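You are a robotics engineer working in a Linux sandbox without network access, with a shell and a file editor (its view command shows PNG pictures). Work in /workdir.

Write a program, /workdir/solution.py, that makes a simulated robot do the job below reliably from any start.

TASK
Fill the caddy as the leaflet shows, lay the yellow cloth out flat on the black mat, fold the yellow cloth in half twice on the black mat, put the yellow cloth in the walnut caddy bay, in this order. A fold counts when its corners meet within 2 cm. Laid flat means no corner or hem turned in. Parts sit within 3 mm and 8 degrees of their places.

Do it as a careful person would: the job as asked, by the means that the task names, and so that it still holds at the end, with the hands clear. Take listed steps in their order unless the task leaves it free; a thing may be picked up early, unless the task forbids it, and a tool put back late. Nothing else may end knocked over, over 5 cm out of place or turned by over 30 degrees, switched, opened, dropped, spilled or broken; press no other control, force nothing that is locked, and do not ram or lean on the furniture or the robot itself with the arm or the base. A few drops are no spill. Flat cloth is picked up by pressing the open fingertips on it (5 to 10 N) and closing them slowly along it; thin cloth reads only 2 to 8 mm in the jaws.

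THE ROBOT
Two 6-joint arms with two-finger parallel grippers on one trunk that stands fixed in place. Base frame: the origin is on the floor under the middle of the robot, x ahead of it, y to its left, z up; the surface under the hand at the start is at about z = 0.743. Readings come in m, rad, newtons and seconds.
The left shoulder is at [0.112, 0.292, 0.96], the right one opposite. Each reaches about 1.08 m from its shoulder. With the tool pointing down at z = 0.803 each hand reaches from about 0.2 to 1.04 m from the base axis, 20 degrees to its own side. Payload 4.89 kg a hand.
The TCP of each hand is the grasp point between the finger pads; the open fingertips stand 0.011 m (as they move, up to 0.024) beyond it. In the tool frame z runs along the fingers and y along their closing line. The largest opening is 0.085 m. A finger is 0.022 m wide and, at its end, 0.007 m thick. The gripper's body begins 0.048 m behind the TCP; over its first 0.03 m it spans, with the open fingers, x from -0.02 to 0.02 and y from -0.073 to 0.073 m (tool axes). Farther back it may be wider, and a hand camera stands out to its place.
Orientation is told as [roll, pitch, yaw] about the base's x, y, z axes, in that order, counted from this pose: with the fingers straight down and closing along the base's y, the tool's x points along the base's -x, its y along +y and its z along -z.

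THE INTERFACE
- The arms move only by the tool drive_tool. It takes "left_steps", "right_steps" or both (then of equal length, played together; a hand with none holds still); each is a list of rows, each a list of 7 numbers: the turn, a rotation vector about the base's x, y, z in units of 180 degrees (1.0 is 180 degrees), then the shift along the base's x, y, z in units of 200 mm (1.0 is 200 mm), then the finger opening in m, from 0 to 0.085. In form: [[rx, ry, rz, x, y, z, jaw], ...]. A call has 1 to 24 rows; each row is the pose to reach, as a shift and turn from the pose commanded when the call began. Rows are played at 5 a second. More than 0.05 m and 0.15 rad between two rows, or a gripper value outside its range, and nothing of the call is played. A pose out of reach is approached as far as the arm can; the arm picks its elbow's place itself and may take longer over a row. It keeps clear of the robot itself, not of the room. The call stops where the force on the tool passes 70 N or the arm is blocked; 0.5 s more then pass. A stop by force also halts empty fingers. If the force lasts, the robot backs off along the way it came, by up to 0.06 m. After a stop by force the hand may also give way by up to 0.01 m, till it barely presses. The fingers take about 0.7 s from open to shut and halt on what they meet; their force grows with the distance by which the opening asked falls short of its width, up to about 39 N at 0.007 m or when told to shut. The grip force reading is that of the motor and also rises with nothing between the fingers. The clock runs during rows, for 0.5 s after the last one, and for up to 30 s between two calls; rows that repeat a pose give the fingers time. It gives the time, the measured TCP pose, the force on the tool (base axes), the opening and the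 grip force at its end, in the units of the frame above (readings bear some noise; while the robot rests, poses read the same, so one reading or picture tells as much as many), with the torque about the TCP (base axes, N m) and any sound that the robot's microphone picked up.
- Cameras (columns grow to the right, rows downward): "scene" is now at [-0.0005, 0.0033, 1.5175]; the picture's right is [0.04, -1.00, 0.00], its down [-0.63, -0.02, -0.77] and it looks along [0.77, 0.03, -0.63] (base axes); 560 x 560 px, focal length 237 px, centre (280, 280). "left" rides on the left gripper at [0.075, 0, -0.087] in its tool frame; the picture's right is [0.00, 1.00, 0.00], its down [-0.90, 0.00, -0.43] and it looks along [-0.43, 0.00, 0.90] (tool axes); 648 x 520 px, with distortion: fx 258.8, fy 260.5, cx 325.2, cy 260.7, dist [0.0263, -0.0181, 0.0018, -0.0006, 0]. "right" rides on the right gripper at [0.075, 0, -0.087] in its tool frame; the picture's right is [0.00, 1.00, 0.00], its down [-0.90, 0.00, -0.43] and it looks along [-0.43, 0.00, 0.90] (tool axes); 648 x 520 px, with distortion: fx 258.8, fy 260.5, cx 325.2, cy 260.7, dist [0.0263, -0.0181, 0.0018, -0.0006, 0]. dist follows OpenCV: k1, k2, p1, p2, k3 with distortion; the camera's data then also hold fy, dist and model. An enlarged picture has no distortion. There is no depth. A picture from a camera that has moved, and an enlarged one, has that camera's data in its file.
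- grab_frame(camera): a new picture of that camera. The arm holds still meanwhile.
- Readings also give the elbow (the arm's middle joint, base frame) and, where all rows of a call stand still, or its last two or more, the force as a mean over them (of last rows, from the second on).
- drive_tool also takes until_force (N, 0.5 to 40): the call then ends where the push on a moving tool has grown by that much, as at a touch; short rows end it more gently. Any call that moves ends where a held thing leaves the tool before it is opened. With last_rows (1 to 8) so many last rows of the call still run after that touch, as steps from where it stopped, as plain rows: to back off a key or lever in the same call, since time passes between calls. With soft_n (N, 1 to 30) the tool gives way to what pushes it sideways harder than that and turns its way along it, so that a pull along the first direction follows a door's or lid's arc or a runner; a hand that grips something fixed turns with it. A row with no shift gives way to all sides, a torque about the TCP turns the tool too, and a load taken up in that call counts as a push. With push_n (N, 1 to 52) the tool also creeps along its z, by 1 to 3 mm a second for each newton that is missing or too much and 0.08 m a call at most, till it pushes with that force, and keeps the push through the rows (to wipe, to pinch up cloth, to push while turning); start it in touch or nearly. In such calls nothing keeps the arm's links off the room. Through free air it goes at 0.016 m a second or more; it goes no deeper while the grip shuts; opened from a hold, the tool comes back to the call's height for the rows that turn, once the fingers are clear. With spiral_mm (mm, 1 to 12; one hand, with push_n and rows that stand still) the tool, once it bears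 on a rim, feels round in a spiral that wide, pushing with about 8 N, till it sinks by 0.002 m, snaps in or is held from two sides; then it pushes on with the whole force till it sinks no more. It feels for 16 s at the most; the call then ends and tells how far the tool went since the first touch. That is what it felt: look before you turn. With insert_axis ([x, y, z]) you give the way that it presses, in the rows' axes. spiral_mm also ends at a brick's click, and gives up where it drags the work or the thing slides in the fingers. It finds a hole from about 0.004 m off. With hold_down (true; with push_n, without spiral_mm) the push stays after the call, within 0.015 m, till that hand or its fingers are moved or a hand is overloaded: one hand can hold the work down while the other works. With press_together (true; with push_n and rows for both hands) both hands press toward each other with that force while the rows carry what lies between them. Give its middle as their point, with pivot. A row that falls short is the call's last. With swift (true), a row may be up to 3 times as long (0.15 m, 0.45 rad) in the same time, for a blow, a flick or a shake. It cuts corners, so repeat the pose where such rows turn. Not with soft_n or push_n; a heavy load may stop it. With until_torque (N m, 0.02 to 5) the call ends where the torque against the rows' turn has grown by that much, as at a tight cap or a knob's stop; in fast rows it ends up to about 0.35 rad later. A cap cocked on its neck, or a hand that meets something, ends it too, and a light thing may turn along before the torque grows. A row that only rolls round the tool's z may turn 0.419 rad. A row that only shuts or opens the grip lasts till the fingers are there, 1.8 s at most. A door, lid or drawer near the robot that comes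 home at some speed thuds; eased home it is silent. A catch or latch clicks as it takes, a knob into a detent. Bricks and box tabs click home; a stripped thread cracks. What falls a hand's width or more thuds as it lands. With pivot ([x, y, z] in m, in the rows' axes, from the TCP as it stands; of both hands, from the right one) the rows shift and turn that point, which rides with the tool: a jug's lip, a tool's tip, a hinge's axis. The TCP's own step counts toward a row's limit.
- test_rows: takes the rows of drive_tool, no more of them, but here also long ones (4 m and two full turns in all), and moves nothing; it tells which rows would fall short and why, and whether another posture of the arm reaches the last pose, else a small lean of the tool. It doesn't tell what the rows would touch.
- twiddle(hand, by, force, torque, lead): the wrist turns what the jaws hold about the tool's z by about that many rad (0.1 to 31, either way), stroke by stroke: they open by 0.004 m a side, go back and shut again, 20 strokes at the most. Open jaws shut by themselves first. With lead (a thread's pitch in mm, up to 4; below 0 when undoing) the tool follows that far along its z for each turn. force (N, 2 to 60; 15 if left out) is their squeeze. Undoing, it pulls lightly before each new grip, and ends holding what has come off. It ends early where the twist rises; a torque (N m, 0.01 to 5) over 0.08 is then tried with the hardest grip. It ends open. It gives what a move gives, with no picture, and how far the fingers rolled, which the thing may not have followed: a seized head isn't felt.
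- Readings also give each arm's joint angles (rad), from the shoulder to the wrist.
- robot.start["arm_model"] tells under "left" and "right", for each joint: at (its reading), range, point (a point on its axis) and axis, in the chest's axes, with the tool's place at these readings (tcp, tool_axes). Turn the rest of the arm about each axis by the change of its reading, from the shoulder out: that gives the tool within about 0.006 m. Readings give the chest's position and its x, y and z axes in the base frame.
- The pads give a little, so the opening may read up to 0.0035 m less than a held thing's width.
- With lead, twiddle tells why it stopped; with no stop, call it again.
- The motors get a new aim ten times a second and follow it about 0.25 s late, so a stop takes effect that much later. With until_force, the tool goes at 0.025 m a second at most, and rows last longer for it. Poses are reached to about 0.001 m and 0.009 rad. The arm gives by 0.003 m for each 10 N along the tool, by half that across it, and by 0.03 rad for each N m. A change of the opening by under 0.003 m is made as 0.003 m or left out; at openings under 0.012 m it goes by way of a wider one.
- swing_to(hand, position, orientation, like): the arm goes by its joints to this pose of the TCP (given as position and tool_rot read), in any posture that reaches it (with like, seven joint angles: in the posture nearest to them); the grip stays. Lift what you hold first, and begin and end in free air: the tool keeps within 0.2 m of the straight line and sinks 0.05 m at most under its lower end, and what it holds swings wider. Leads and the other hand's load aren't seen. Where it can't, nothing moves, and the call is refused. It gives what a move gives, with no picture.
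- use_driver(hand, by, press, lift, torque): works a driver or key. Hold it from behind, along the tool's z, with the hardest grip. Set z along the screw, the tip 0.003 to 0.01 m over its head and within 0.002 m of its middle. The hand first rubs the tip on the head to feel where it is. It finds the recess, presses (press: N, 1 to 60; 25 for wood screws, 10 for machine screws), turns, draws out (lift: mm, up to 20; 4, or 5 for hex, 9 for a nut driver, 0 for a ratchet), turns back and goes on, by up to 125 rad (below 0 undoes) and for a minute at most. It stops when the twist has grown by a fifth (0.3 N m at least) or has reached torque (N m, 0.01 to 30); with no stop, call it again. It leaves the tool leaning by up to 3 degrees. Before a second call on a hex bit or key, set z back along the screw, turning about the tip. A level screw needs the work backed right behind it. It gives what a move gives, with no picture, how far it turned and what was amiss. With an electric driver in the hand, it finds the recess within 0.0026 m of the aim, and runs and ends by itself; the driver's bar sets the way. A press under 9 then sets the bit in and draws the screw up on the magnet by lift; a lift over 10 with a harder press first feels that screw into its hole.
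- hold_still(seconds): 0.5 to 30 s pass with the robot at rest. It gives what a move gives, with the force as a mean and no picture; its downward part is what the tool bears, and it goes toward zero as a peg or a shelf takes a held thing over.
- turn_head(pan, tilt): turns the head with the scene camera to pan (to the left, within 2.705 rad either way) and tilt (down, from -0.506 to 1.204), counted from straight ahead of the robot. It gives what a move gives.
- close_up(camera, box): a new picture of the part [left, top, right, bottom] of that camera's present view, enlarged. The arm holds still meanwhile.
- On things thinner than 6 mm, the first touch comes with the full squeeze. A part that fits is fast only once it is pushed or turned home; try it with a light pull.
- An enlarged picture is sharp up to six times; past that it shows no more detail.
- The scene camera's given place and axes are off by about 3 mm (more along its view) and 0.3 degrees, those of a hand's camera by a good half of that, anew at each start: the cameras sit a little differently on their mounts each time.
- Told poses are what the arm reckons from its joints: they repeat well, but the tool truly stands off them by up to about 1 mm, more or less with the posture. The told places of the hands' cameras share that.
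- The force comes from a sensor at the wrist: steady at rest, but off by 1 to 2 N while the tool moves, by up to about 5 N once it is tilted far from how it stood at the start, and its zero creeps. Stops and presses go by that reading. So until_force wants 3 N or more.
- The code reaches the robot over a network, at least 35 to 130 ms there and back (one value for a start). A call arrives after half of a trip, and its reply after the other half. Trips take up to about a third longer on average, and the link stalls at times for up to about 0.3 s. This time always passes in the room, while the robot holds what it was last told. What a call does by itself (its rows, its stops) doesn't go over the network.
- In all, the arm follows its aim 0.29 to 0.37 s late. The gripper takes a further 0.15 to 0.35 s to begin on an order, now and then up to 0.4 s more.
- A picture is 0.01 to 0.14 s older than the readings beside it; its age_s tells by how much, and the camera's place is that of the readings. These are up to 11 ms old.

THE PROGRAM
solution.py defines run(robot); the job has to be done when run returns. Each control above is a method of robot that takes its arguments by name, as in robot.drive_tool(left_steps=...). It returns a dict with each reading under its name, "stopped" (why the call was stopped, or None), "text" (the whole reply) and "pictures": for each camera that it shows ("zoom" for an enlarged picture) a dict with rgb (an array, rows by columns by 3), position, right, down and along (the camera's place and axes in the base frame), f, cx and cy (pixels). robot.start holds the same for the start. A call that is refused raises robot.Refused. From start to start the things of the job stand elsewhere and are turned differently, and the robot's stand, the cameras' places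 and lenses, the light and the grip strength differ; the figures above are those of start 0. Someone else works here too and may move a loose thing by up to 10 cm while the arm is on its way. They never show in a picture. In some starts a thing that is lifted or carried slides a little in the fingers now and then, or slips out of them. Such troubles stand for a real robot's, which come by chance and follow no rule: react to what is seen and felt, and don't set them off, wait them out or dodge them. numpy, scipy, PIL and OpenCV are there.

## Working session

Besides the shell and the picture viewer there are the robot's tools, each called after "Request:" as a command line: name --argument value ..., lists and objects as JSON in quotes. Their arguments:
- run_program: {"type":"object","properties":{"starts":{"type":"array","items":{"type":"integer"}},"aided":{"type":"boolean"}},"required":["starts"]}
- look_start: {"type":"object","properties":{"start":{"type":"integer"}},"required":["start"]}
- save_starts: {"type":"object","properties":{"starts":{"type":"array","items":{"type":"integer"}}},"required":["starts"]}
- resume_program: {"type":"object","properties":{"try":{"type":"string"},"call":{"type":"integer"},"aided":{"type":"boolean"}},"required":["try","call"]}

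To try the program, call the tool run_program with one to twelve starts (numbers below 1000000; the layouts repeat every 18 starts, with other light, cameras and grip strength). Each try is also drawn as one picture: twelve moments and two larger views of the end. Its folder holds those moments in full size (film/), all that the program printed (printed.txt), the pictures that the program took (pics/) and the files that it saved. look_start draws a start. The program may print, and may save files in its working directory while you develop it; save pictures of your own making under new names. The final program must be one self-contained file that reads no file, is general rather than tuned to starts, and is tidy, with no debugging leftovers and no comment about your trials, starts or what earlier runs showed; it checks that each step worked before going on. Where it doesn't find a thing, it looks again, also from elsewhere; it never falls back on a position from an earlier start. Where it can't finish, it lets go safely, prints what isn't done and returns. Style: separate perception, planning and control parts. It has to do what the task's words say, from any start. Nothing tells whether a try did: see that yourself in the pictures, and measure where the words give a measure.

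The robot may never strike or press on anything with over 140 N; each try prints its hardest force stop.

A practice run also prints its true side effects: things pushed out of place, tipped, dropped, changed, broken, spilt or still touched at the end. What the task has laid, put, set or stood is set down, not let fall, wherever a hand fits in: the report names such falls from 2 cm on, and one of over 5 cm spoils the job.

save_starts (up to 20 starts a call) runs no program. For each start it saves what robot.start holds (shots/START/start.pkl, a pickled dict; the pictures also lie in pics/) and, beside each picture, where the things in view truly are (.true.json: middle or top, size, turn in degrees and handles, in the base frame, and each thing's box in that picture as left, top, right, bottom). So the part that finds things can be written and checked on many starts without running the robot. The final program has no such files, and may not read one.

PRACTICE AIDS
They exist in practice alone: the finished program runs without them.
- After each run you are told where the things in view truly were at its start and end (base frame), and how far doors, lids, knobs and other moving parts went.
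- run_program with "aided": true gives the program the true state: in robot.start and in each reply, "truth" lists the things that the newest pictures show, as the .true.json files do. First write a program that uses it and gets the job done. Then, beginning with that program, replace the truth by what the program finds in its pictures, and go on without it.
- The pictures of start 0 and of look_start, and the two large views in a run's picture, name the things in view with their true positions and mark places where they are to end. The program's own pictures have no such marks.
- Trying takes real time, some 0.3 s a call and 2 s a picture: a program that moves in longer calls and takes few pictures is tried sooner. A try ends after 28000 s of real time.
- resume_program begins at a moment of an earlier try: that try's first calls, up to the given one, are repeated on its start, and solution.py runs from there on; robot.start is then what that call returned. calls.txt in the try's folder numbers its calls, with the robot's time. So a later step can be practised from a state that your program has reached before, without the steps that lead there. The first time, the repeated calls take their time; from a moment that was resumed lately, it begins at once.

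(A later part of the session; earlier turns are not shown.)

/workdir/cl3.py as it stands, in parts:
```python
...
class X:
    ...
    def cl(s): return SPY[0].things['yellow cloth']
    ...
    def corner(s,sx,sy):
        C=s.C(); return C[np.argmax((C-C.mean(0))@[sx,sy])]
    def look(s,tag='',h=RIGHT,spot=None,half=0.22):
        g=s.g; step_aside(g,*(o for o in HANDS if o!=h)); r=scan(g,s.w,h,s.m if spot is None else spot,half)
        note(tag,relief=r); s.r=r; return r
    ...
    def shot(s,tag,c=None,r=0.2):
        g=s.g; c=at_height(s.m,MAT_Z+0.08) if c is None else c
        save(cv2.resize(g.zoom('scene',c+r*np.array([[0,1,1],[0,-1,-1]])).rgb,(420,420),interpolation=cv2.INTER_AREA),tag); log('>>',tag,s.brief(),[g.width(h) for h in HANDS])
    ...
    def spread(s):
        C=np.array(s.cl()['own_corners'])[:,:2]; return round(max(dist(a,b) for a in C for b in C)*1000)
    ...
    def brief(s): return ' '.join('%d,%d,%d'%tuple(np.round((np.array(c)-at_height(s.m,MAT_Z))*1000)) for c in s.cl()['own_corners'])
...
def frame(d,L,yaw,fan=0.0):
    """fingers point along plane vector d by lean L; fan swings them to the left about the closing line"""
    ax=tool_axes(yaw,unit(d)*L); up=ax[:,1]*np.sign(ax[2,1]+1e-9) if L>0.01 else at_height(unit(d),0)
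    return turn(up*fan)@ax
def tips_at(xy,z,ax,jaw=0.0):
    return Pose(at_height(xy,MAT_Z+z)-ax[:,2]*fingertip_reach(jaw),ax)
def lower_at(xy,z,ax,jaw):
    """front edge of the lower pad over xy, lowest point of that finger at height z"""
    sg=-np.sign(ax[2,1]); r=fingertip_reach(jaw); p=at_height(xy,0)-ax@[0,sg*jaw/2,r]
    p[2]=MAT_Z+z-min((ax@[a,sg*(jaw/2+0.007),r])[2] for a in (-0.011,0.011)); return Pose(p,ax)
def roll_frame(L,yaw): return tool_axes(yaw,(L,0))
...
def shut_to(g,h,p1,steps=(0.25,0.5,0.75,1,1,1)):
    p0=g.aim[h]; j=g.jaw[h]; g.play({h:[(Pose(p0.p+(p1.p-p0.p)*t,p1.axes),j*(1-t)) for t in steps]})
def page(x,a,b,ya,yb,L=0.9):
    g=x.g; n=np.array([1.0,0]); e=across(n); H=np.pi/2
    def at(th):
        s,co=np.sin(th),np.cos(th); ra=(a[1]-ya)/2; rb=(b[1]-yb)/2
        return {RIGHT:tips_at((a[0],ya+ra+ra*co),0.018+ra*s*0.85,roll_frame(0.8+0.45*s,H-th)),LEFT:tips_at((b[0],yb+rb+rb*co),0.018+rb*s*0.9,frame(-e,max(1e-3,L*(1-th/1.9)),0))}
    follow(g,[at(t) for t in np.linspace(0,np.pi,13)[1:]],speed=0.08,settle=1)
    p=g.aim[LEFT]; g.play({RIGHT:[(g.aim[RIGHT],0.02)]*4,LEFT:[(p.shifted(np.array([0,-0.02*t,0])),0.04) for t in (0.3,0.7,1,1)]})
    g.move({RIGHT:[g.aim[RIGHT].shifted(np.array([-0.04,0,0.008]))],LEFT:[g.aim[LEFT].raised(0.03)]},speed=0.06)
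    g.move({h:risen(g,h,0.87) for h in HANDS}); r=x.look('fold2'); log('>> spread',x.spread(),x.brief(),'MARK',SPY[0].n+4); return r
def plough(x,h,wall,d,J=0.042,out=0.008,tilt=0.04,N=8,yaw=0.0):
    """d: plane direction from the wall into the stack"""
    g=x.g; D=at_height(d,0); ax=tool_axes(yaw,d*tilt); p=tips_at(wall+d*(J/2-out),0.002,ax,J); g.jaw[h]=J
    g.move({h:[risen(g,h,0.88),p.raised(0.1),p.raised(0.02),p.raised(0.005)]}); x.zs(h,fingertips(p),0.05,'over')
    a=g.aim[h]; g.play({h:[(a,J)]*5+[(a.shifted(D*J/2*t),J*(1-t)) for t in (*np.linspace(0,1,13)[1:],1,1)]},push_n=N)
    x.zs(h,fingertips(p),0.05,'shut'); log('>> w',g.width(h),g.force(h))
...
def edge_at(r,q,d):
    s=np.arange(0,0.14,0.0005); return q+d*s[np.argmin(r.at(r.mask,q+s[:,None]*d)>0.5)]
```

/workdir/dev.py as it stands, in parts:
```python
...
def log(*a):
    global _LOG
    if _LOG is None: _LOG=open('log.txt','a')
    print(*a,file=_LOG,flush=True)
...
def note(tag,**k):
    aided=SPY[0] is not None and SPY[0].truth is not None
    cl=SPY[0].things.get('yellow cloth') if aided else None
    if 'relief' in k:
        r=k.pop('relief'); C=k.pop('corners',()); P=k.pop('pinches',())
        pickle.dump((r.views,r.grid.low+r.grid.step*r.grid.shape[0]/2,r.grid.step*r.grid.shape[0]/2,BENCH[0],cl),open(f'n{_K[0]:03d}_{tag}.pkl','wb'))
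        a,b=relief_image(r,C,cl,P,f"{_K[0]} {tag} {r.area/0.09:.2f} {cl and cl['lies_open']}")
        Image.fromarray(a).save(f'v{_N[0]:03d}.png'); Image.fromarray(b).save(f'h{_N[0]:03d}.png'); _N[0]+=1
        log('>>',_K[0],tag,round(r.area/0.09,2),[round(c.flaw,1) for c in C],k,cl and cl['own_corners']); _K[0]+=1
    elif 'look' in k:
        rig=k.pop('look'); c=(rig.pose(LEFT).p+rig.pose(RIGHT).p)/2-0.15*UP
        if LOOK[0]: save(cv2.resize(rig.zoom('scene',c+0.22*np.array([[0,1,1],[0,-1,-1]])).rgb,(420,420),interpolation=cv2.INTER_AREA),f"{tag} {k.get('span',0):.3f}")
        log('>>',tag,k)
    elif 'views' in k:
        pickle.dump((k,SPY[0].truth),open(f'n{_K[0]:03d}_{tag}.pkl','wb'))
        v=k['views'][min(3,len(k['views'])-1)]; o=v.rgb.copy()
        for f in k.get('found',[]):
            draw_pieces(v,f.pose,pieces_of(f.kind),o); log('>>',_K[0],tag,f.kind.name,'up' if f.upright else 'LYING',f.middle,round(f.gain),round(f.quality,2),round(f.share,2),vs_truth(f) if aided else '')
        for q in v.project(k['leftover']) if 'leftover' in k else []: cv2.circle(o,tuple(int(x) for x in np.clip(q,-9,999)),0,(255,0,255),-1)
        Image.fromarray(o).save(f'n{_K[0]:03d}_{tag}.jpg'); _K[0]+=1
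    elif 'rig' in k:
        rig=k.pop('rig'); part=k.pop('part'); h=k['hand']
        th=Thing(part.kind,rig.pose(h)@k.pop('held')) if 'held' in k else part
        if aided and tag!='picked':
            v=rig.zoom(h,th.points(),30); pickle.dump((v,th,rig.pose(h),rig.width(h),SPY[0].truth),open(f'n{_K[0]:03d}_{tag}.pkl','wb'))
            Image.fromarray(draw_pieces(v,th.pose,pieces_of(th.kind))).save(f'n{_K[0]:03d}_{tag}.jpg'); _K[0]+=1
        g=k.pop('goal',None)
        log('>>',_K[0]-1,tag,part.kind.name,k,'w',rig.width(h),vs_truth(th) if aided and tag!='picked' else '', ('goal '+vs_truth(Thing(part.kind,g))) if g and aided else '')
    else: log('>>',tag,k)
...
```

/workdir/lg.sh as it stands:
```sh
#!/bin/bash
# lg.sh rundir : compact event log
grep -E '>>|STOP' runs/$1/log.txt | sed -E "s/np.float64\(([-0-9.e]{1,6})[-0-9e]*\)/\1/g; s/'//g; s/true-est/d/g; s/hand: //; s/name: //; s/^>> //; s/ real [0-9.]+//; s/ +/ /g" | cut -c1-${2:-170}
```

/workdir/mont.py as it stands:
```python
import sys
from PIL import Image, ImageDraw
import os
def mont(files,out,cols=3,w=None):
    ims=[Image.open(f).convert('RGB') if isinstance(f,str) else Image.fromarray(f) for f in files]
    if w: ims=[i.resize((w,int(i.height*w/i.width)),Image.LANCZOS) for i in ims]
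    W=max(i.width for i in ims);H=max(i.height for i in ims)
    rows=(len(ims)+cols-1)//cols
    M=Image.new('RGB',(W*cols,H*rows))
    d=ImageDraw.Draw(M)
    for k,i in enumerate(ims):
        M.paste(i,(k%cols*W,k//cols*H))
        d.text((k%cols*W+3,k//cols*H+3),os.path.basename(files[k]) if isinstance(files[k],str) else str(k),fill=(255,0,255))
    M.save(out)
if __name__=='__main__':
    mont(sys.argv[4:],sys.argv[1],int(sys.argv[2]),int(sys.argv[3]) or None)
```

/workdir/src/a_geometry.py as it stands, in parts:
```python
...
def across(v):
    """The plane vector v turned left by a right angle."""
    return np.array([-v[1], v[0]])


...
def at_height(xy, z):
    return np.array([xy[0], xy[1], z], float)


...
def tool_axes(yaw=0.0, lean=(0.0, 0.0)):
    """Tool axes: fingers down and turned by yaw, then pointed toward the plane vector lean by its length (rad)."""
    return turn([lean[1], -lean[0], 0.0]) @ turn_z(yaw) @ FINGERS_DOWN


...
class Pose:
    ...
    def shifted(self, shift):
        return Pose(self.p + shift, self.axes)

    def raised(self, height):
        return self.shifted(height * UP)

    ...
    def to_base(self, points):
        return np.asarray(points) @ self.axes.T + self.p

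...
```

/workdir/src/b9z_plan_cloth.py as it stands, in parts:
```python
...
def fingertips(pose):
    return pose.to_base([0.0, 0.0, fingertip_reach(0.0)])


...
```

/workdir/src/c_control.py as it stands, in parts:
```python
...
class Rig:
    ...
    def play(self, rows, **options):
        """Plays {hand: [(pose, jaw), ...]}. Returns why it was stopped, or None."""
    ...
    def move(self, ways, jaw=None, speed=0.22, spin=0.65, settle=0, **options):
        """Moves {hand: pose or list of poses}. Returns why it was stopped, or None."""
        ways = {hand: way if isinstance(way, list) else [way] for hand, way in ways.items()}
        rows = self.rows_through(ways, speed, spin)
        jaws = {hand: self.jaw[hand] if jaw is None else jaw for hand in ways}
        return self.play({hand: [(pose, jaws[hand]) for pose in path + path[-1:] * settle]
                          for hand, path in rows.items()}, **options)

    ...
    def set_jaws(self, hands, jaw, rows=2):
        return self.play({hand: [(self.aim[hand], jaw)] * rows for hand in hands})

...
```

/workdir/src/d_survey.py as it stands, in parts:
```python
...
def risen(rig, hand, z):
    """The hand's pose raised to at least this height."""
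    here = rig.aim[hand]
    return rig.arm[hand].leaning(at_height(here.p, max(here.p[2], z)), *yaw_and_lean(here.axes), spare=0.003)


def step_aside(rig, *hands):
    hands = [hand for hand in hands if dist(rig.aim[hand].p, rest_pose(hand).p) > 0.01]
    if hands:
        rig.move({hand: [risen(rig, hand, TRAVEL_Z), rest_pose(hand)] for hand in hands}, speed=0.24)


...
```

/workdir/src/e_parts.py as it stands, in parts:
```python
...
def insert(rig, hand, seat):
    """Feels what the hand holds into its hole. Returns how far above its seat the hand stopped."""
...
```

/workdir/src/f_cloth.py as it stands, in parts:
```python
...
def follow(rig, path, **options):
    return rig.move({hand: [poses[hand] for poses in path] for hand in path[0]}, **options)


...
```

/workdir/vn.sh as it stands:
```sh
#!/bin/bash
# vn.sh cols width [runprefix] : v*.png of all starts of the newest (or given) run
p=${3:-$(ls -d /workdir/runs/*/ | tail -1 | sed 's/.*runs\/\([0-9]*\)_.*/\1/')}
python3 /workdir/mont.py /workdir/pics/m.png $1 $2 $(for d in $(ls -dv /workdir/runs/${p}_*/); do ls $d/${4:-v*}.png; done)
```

View /workdir/pics/m.png

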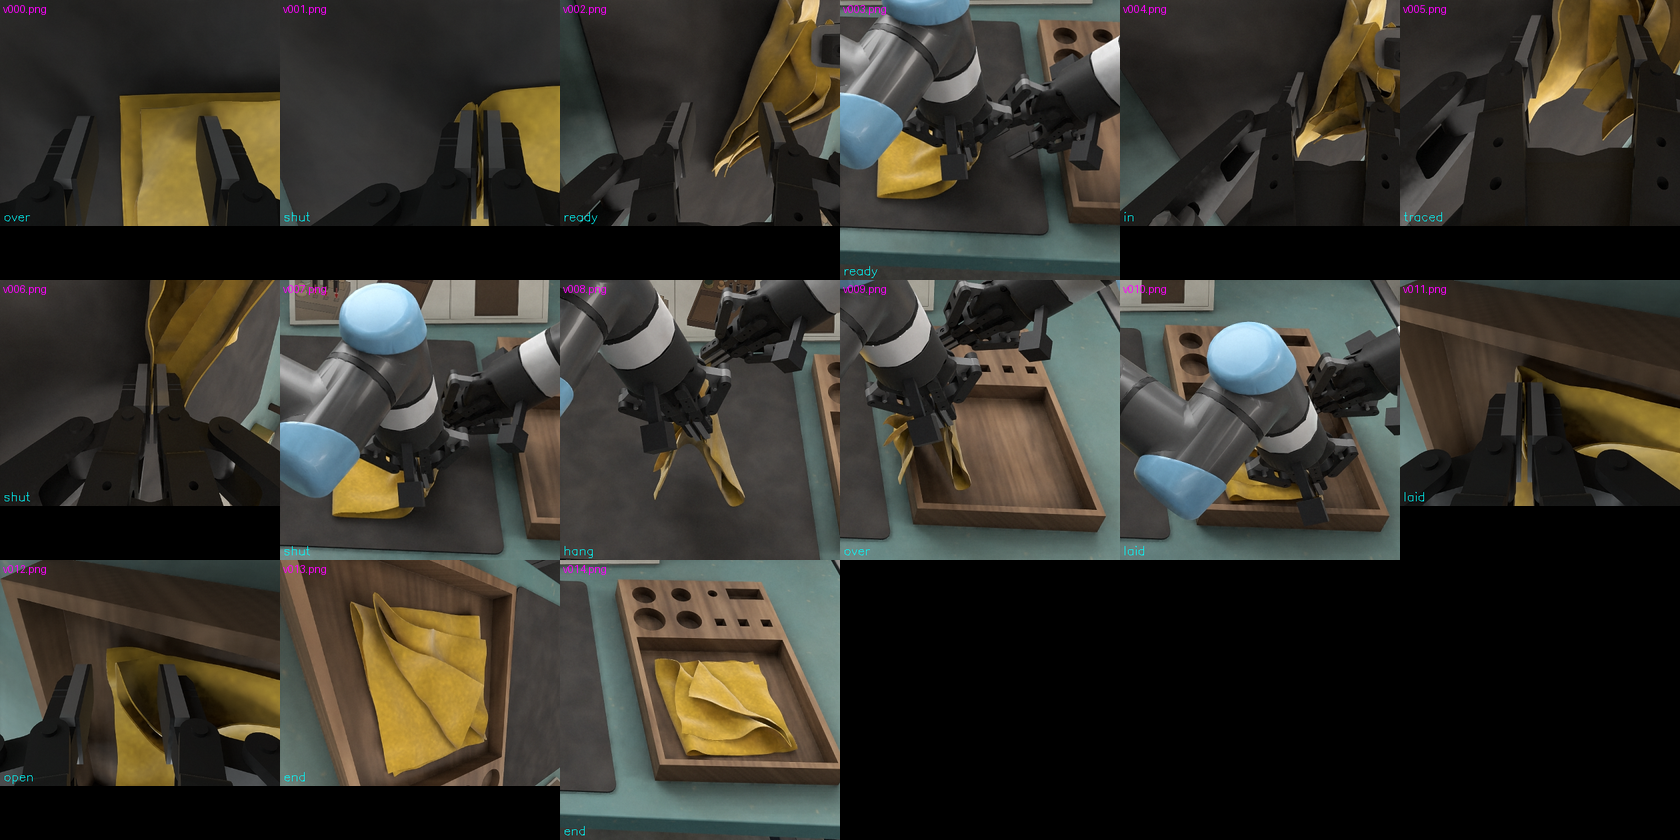

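```bash
cd /workdir
cat >> cl3.py <<'E'
def turn_rl(x,pics=True):
    g=x.g; m=x.m; n=np.array([1.0,0]); e=-across(n); H=np.pi/2; E=at_height(e,0)
    tl,t=(fingertips(g.aim[h])[:2] for h in HANDS)
    mv=lambda *a,**k:(lambda r:r and log('>> STOP',r))(g.move(*a,**k))
    zs=x.zs if pics else lambda *a:None
    g.set_jaws([LEFT],0.02,3)
    FA=frame(n,0.8,-H,-0.8); F0=frame(n,0.8,-H); d=0.036; ja=0.03; CL=0.003
    mv({LEFT:[g.aim[LEFT].shifted(np.array([-0.04,0,0.008]))],RIGHT:[g.aim[RIGHT].shifted(np.array([0.002,0,0.012]))]},speed=0.1)
    a=t-e*d; g.jaw[LEFT]=ja
    mv({LEFT:[lower_at(a-n*0.045-e*0.02,0.004,FA,ja)]},speed=0.15,settle=1)
    mv({LEFT:[lower_at(a+n*0.004,CL,FA,ja)]},speed=0.06,settle=1)
    g.set_jaws([RIGHT],0.02,3)
    c=t+n*0.132+e*0.017; L=0.7; jb=0.04; FB=frame(-e,L,0); enter=c-n*0.078
    mv({RIGHT:g.aim[RIGHT].shifted(-g.aim[RIGHT].axes[:,2]*0.045)},speed=0.1)
    g.jaw[RIGHT]=jb
    mv({RIGHT:[g.aim[RIGHT].shifted(E*0.06+UP*0.05),lower_at(enter+e*0.07,0.06,FB,jb)]})
    a=t-e*0.02
    mv({LEFT:[lower_at(a+n*0.004,CL,F0,ja)]},speed=0.06,settle=1)
    shut_to(g,LEFT,tips_at(a+n*0.004,0.012,F0))
    mv({RIGHT:[lower_at(enter+e*0.04,0.025,FB,jb)],LEFT:[tips_at(a+n*0.015,0.05,F0)]},speed=0.08,settle=1)
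    cc=at_height(c-n*0.07-e*0.01,MAT_Z+0.02); zs(RIGHT,cc,0.06,'ready')
    mv({RIGHT:[lower_at(enter+e*0.008,CL+0.001,FB,jb),lower_at(enter-e*0.022,CL,FB,jb)]},speed=0.05,settle=1); zs(RIGHT,cc,0.06,'in'); log('>> gap',g.gap({}))
    b=c-n*0.013-e*0.02
    mv({RIGHT:[lower_at(b-n*0.03,CL,FB,jb),lower_at(b,CL,FB,jb)],LEFT:[g.aim[LEFT],tips_at(a+n*0.004,0.02,F0)]},speed=0.05,settle=1); cc=at_height(b,MAT_Z+0.02); zs(RIGHT,cc,0.05,'traced')
    shut_to(g,RIGHT,tips_at(b,0.012,FB)); zs(RIGHT,cc,0.05,'shut'); log('>> MARK',SPY[0].n+4)
    hem=x.corner(0,1)[1]; ya=hem-0.042; yb=hem-0.038; a=a+n*0.004
    def at(th):
        s,co=np.sin(th),np.cos(th); ra=(a[1]-ya)/2; rb=(b[1]-yb)/2
        return {LEFT:tips_at((a[0],ya+ra+ra*co),0.018-ra*s*0.85,roll_frame(0.8+0.45*s,-H+th)),RIGHT:tips_at((b[0],yb+rb+rb*co),0.018-rb*s*0.9,frame(-e,max(1e-3,L*(1-th/1.9)),0))}
    log('>> turn',follow(g,[at(t) for t in np.linspace(0,np.pi,13)[1:]],speed=0.08,settle=1),g.gap({}))
    p=g.aim[RIGHT]; g.play({LEFT:[(g.aim[LEFT],0.02)]*4,RIGHT:[(p.shifted(np.array([0,0.02*t,0])),0.04) for t in (0.3,0.7,1,1)]})
    g.move({LEFT:[g.aim[LEFT].shifted(np.array([-0.04,0,0.008]))],RIGHT:[g.aim[RIGHT].raised(0.03)]},speed=0.06)
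    g.move({h:risen(g,h,0.87) for h in HANDS}); r=x.look('fold2'); log('>> spread',x.spread(),x.brief(),'MARK',SPY[0].n+4); return r
def slide(x,r,top=0.062,end=-0.052,**k):
    g=x.g; m=x.m; e=np.array([0,1.0]); wall=edge_at(r,r.middle,-e)
    plough(x,RIGHT,wall,e,**k); log('>> M',g.reading['right_moment'],'MARK',SPY[0].n+4)
    t=fingertips(g.aim[RIGHT])[:2]; F=tool_axes(0); bay=x.w.bench.caddy.to_base([*BAY_CENTRE,0])[:2]
    go=lambda pts,**k:g.move({RIGHT:[tips_at(p,z,F) for p,z in pts]},speed=0.07,settle=1)
    go([(t-e*0.002,0.012),(t-e*0.03,0.02),(bay+e*0.21,0.02),(bay+e*0.15,top)]); x.shot('before',at_height(bay+e*0.18,0.77),0.14); x.zs(RIGHT,fingertips(g.aim[RIGHT]),0.08,'before')
    go([(bay+e*0.08,top),(bay+e*0.04,0.04)]); x.shot('rim',at_height(bay+e*0.1,0.77),0.14)
    go([(bay+e*0.0,0.025),(bay+e*end,0.018)]); cc=at_height(bay,0.76); x.shot('laid',cc,0.14)
    p=g.aim[RIGHT]; g.play({RIGHT:[(p.shifted(np.array([0,-0.016*t,0])),0.032) for t in (0.3,0.7,1,1)]})
    g.move({RIGHT:g.aim[RIGHT].raised(0.1)},speed=0.1); x.zs(RIGHT,at_height(bay,0.75),0.09,'end'); step_aside(g,RIGHT); x.shot('end',cc,0.12); log('>>',x.spread(),x.cl()['top_z'],x.cl()['lies_open'])
E
cat > solution.py <<'E'
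import sys,os
sys.path.insert(0,'/workdir')
from cl3 import *
def run(robot):
    x=X(robot); slide(x,turn_rl(x))
E
```

```text
(no output)
```

Request:
resume_program --try "039_start3" --call 233 --aided true

```text
start 3: the program ran to its end; ended at 549 s after 47 calls; force stops 0; side effects: none; picture: runs/044_start3/film.png
truly, at the start (base frame, m): table oil bottle middle [0.788, 0.533, 0.784], turned 150.0 degrees; wood soap bottle middle [0.946, 0.446, 0.78], turned -131.0 degrees; touch up pen middle [0.834, 0.404, 0.792], turned -99.0 degrees; cork block middle [0.743, 0.326, 0.763], turned -26.0 degrees; wax tin middle [0.936, 0.218, 0.758], turned 126.0 degrees; wax applicator middle [0.638, 0.325, 0.765], turned 30.0 degrees; filler stick middle [0.923, 0.308, 0.766], turned 73.0 degrees; filler stick middle [0.839, 0.513, 0.766], turned 115.0 degrees; filler stick middle [0.658, 0.227, 0.766], turned 8.0 degrees; yellow cloth middle [0.555, 0.378, 0.766], its own corners [[0.503, 0.376, 0.741], [0.542, 0.266, 0.741], [0.495, 0.334, 0.753], [0.604, 0.476, 0.741]], 20% lying open; black mat top [0.662, 0.015, 0.743], turned -90.0 degrees; walnut caddy bay top [0.601, -0.305, 0.746], turned -90.0 degrees; pen holder middle [0.769, 0.415, 0.752], turned -99.0 degrees; walnut caddy middle [0.657, -0.305, 0.757], turned -90.0 degrees; leaflet middle [0.978, -0.08, 0.873], turned -87.0 degrees
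truly, at the end (base frame, m): table oil bottle middle [0.788, 0.533, 0.784], turned 150.0 degrees; wood soap bottle middle [0.946, 0.446, 0.78], turned -131.0 degrees; touch up pen middle [0.834, 0.404, 0.792], turned -99.0 degrees; cork block middle [0.743, 0.326, 0.763], turned -26.0 degrees; wax tin middle [0.936, 0.218, 0.758], turned 126.0 degrees; wax applicator middle [0.638, 0.325, 0.765], turned 30.0 degrees; filler stick middle [0.923, 0.308, 0.766], turned 73.0 degrees; filler stick middle [0.839, 0.513, 0.766], turned 115.0 degrees; filler stick middle [0.491, 0.57, 0.766], turned -1.0 degrees; yellow cloth middle [0.603, -0.304, 0.749], its own corners [[0.675, -0.232, 0.747], [0.666, -0.243, 0.751], [0.665, -0.225, 0.749], [0.674, -0.231, 0.747]], 26% lying open; black mat top [0.662, 0.015, 0.743], turned -90.0 degrees; walnut caddy bay top [0.601, -0.305, 0.746], turned -90.0 degrees; walnut caddy middle [0.657, -0.305, 0.757], turned -90.0 degrees; pen holder middle [0.769, 0.415, 0.752], turned -99.0 degrees
```

```bash
cd /workdir; r=$(ls runs | tail -1); ./lg.sh $r 200; ./vn.sh 7 240
```

```text
ready 2,164,1 1,-128,1 0,-130,1 -2,167,1
in 2,164,1 -7,-128,1 -8,-130,1 -1,166,1
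gap 0.00913346025876223
traced 2,164,1 -1,-120,25 0,-123,28 -1,166,1
shut 3,162,1 -4,-123,29 -6,-127,35 3,160,2
MARK 21
turn None 0.020154321719006586
0 fold2 0.26 [] {} [[0.665, 0.176, 0.744], [0.66, 0.176, 0.748], [0.657, 0.187, 0.746], [0.665, 0.174, 0.745]]
spread 15 4,161,1 -1,161,5 -4,172,3 4,159,2 MARK 31
over 4,161,1 -1,161,5 -4,172,3 4,159,2
shut 4,161,1 -2,162,5 -5,176,2 3,163,1
w 0.0024 [ 0.9 -4.7 7.3]
M [-0.1, -0.05, 0.01] MARK 35
before 13,-61,1 3,-70,6 1,-53,4 12,-60,1 [0.02, 0.0024]
before 13,-61,1 3,-70,6 1,-53,4 12,-60,1
rim 13,-163,1 5,-170,10 3,-154,1 13,-162,1 [0.02, 0.0024]
laid 14,-242,4 5,-254,8 4,-236,6 13,-241,4 [0.02, 0.0024]
end 14,-247,4 5,-258,8 4,-240,6 13,-246,4
end 14,-247,4 5,-258,8 4,-240,6 13,-246,4 [0.02, 0.0323]
18 0.766 0.26
```

View /workdir/pics/m.png

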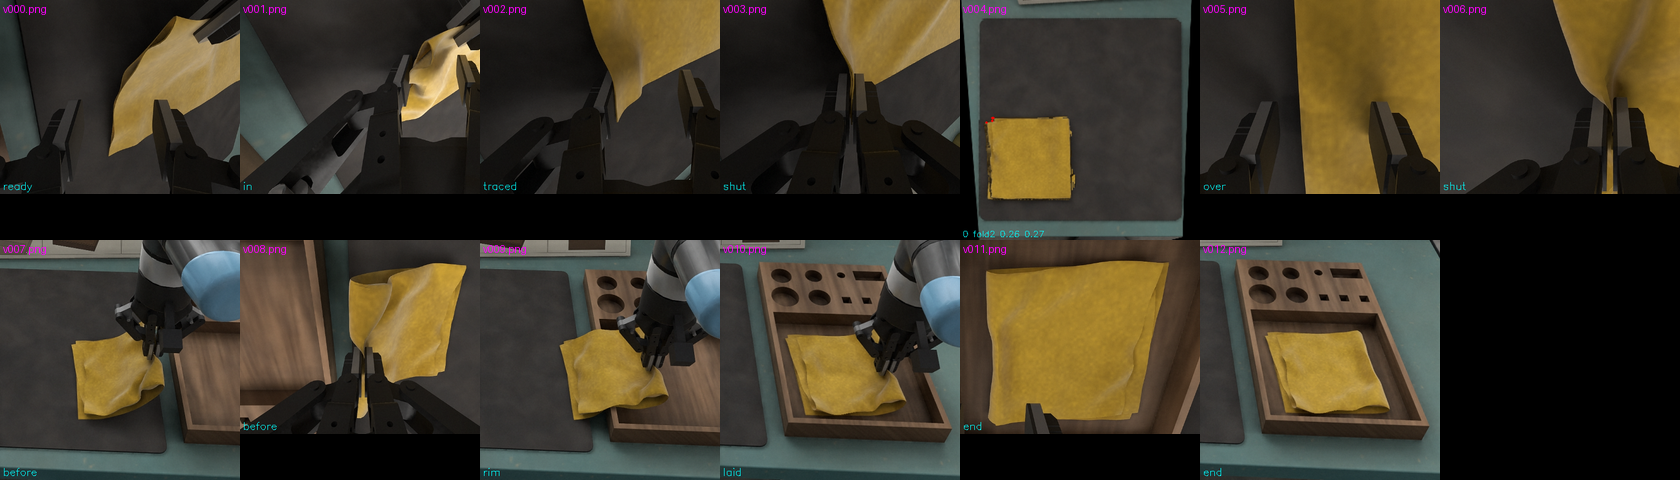

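```bash
cd /workdir
for s in 0 3 9 17; do ls runs/019_start$s/v*.png | wc -l; done; python3 mont.py pics/m.png 9 200 $(for s in 0 3 9 17; do for f in runs/019_start$s/h*.png; do echo ${f/\/h0/\/v0}; done | head -9; done)
```

```text
16
15
14
15
```

View /workdir/pics/m.png

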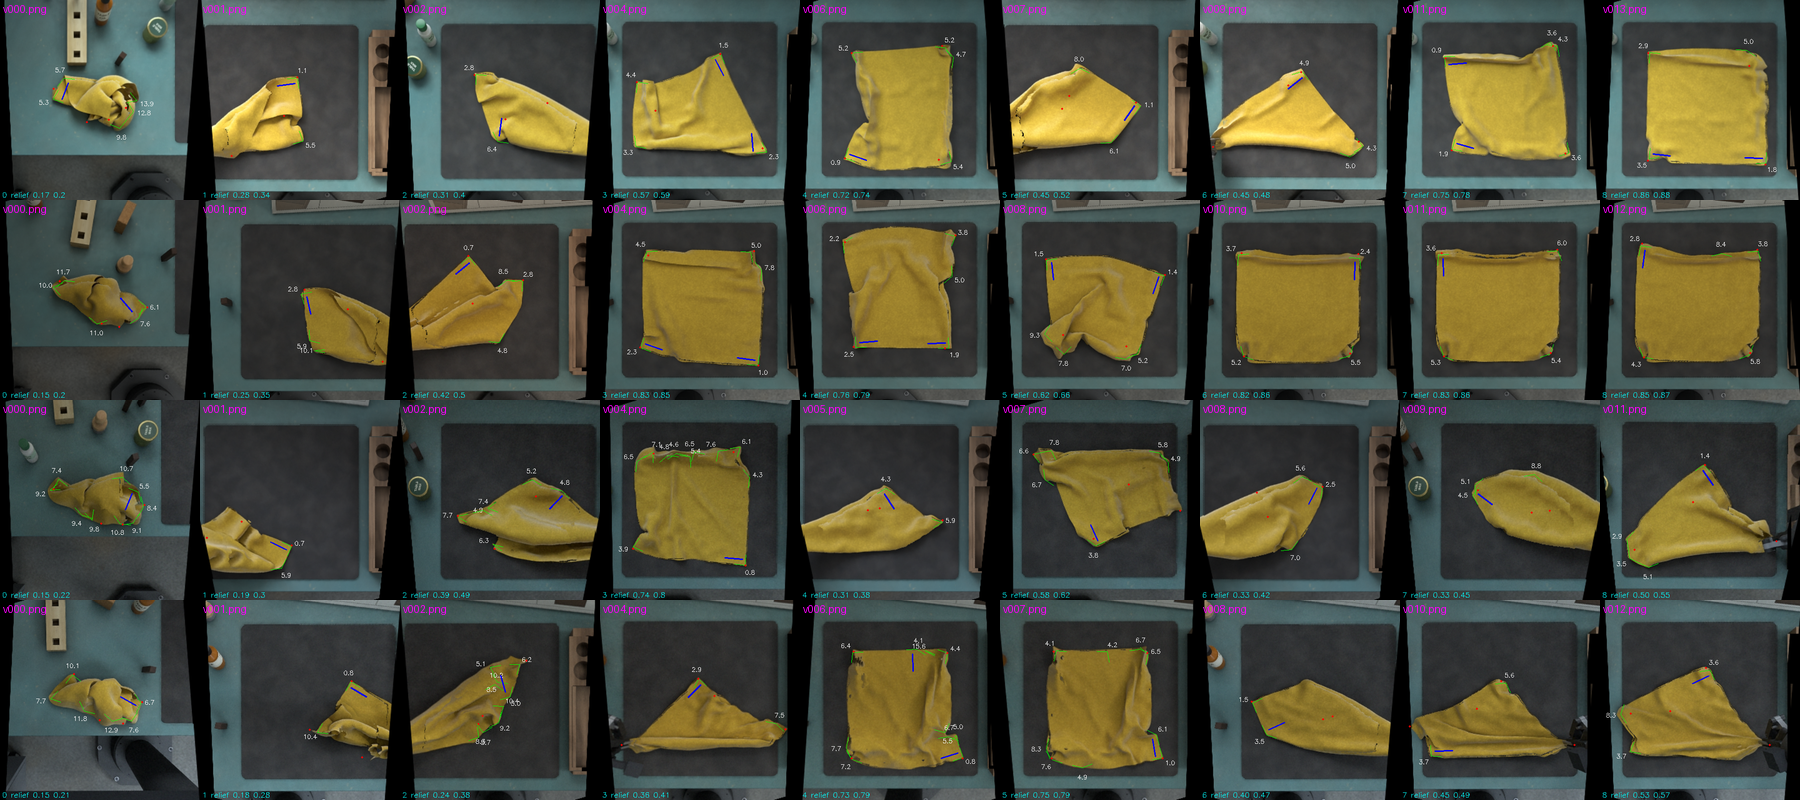

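```bash
cd /workdir; ls -la . src; wc -l src/*.py cl3.py dev.py
```

```text
.:
total 196
drwxr-xr-x  8 agent agent  4096 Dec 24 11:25 .
drwxr-xr-x 22 root  root   4096 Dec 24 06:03 ..
drwxr-xr-x  2 agent agent  4096 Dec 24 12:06 __pycache__
-rw-r--r--  1 agent agent  2663 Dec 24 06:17 cl0.py
-rw-r--r--  1 agent agent  3951 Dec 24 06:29 cl1.py
-rw-r--r--  1 agent agent  3690 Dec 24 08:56 cl2.py
-rw-r--r--  1 agent agent 18667 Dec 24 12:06 cl3.py
-rw-r--r--  1 agent agent  1258 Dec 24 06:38 colstat.py
-rw-r--r--  1 agent agent  7511 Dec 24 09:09 dev.py
-rwxr-xr-x  1 agent agent   224 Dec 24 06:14 last.sh
-rwxr-xr-x  1 agent agent   244 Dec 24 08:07 lg.sh
-rw-r--r--  1 agent agent  3658 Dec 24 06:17 lib0.py
-rw-r--r--  1 agent agent   740 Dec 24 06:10 mont.py
drwxr-xr-x  2 agent agent  4096 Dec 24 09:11 pics
drwxr-xr-x 69 agent agent  4096 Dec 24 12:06 runs
drwxr-xr-x 20 agent agent  4096 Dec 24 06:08 shots
-rw-r--r--  1 agent agent   114 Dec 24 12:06 solution.py
drwxr-xr-x  2 agent agent  4096 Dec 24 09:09 src
drwxr-xr-x  3 agent agent  4096 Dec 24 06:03 start0
-rw-r--r--  1 agent agent  1087 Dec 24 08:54 t_arm.py
-rw-r--r--  1 agent agent   598 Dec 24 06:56 t_cal.py
-rw-r--r--  1 agent agent   600 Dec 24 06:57 t_cal2.py
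-rw-r--r--  1 agent agent  1771 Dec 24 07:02 t_col.py
-rw-r--r--  1 agent agent   732 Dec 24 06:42 t_find.py
-rw-r--r--  1 agent agent  1278 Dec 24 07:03 t_find2.py
-rw-r--r--  1 agent agent   736 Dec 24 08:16 t_hand.py
-rw-r--r--  1 agent agent   694 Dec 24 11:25 t_j.py
-rw-r--r--  1 agent agent  3660 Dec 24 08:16 t_learn.py
-rw-r--r--  1 agent agent   804 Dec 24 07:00 t_p.py
-rw-r--r--  1 agent agent  1305 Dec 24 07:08 t_plan.py
-rw-r--r--  1 agent agent   389 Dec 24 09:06 t_rel.py
-rw-r--r--  1 agent agent   464 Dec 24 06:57 t_rng.py
-rw-r--r--  1 agent agent  1563 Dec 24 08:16 t_sc.py
-rw-r--r--  1 agent agent  1149 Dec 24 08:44 t_st.py
-rw-r--r--  1 agent agent   619 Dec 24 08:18 t_sv.py
-rw-r--r--  1 agent agent   252 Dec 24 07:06 t_tab.py
-rw-r--r--  1 agent agent   533 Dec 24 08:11 t_w.py
-rw-r--r--  1 agent agent   890 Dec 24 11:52 t_x.py
-rw-r--r--  1 agent agent   523 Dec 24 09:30 t_z.py
-rw-r--r--  1 agent agent   752 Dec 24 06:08 tab.py
-rwxr-xr-x  1 agent agent   299 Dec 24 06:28 vn.sh
-rwxr-xr-x  1 agent agent   123 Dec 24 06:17 vv.sh

src:
total 132
drwxr-xr-x 2 agent agent  4096 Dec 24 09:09 .
drwxr-xr-x 8 agent agent  4096 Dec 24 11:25 ..
-rw-r--r-- 1 agent agent 14096 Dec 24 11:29 a_geometry.py
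-rw-r--r-- 1 agent agent  4958 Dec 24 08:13 b1_kit.py
-rw-r--r-- 1 agent agent 13433 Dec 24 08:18 b2_see.py
-rw-r--r-- 1 agent agent 20298 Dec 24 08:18 b3_parts.py
-rw-r--r-- 1 agent agent  6876 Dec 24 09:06 b4_cloth.py
-rw-r--r-- 1 agent agent 10859 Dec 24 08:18 b9_plan_parts.py
-rw-r--r-- 1 agent agent  7460 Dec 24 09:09 b9z_plan_cloth.py
-rw-r--r-- 1 agent agent  6491 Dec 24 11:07 c_control.py
-rw-r--r-- 1 agent agent  4502 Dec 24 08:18 d_survey.py
-rw-r--r-- 1 agent agent 10951 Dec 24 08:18 e_parts.py
-rw-r--r-- 1 agent agent  8009 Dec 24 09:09 f_cloth.py
   336 src/a_geometry.py
   105 src/b1_kit.py
   259 src/b2_see.py
   397 src/b3_parts.py
   136 src/b4_cloth.py
   223 src/b9_plan_parts.py
   151 src/b9z_plan_cloth.py
   130 src/c_control.py
   100 src/d_survey.py
   215 src/e_parts.py
   152 src/f_cloth.py
   240 cl3.py
   122 dev.py
  2566 total
```

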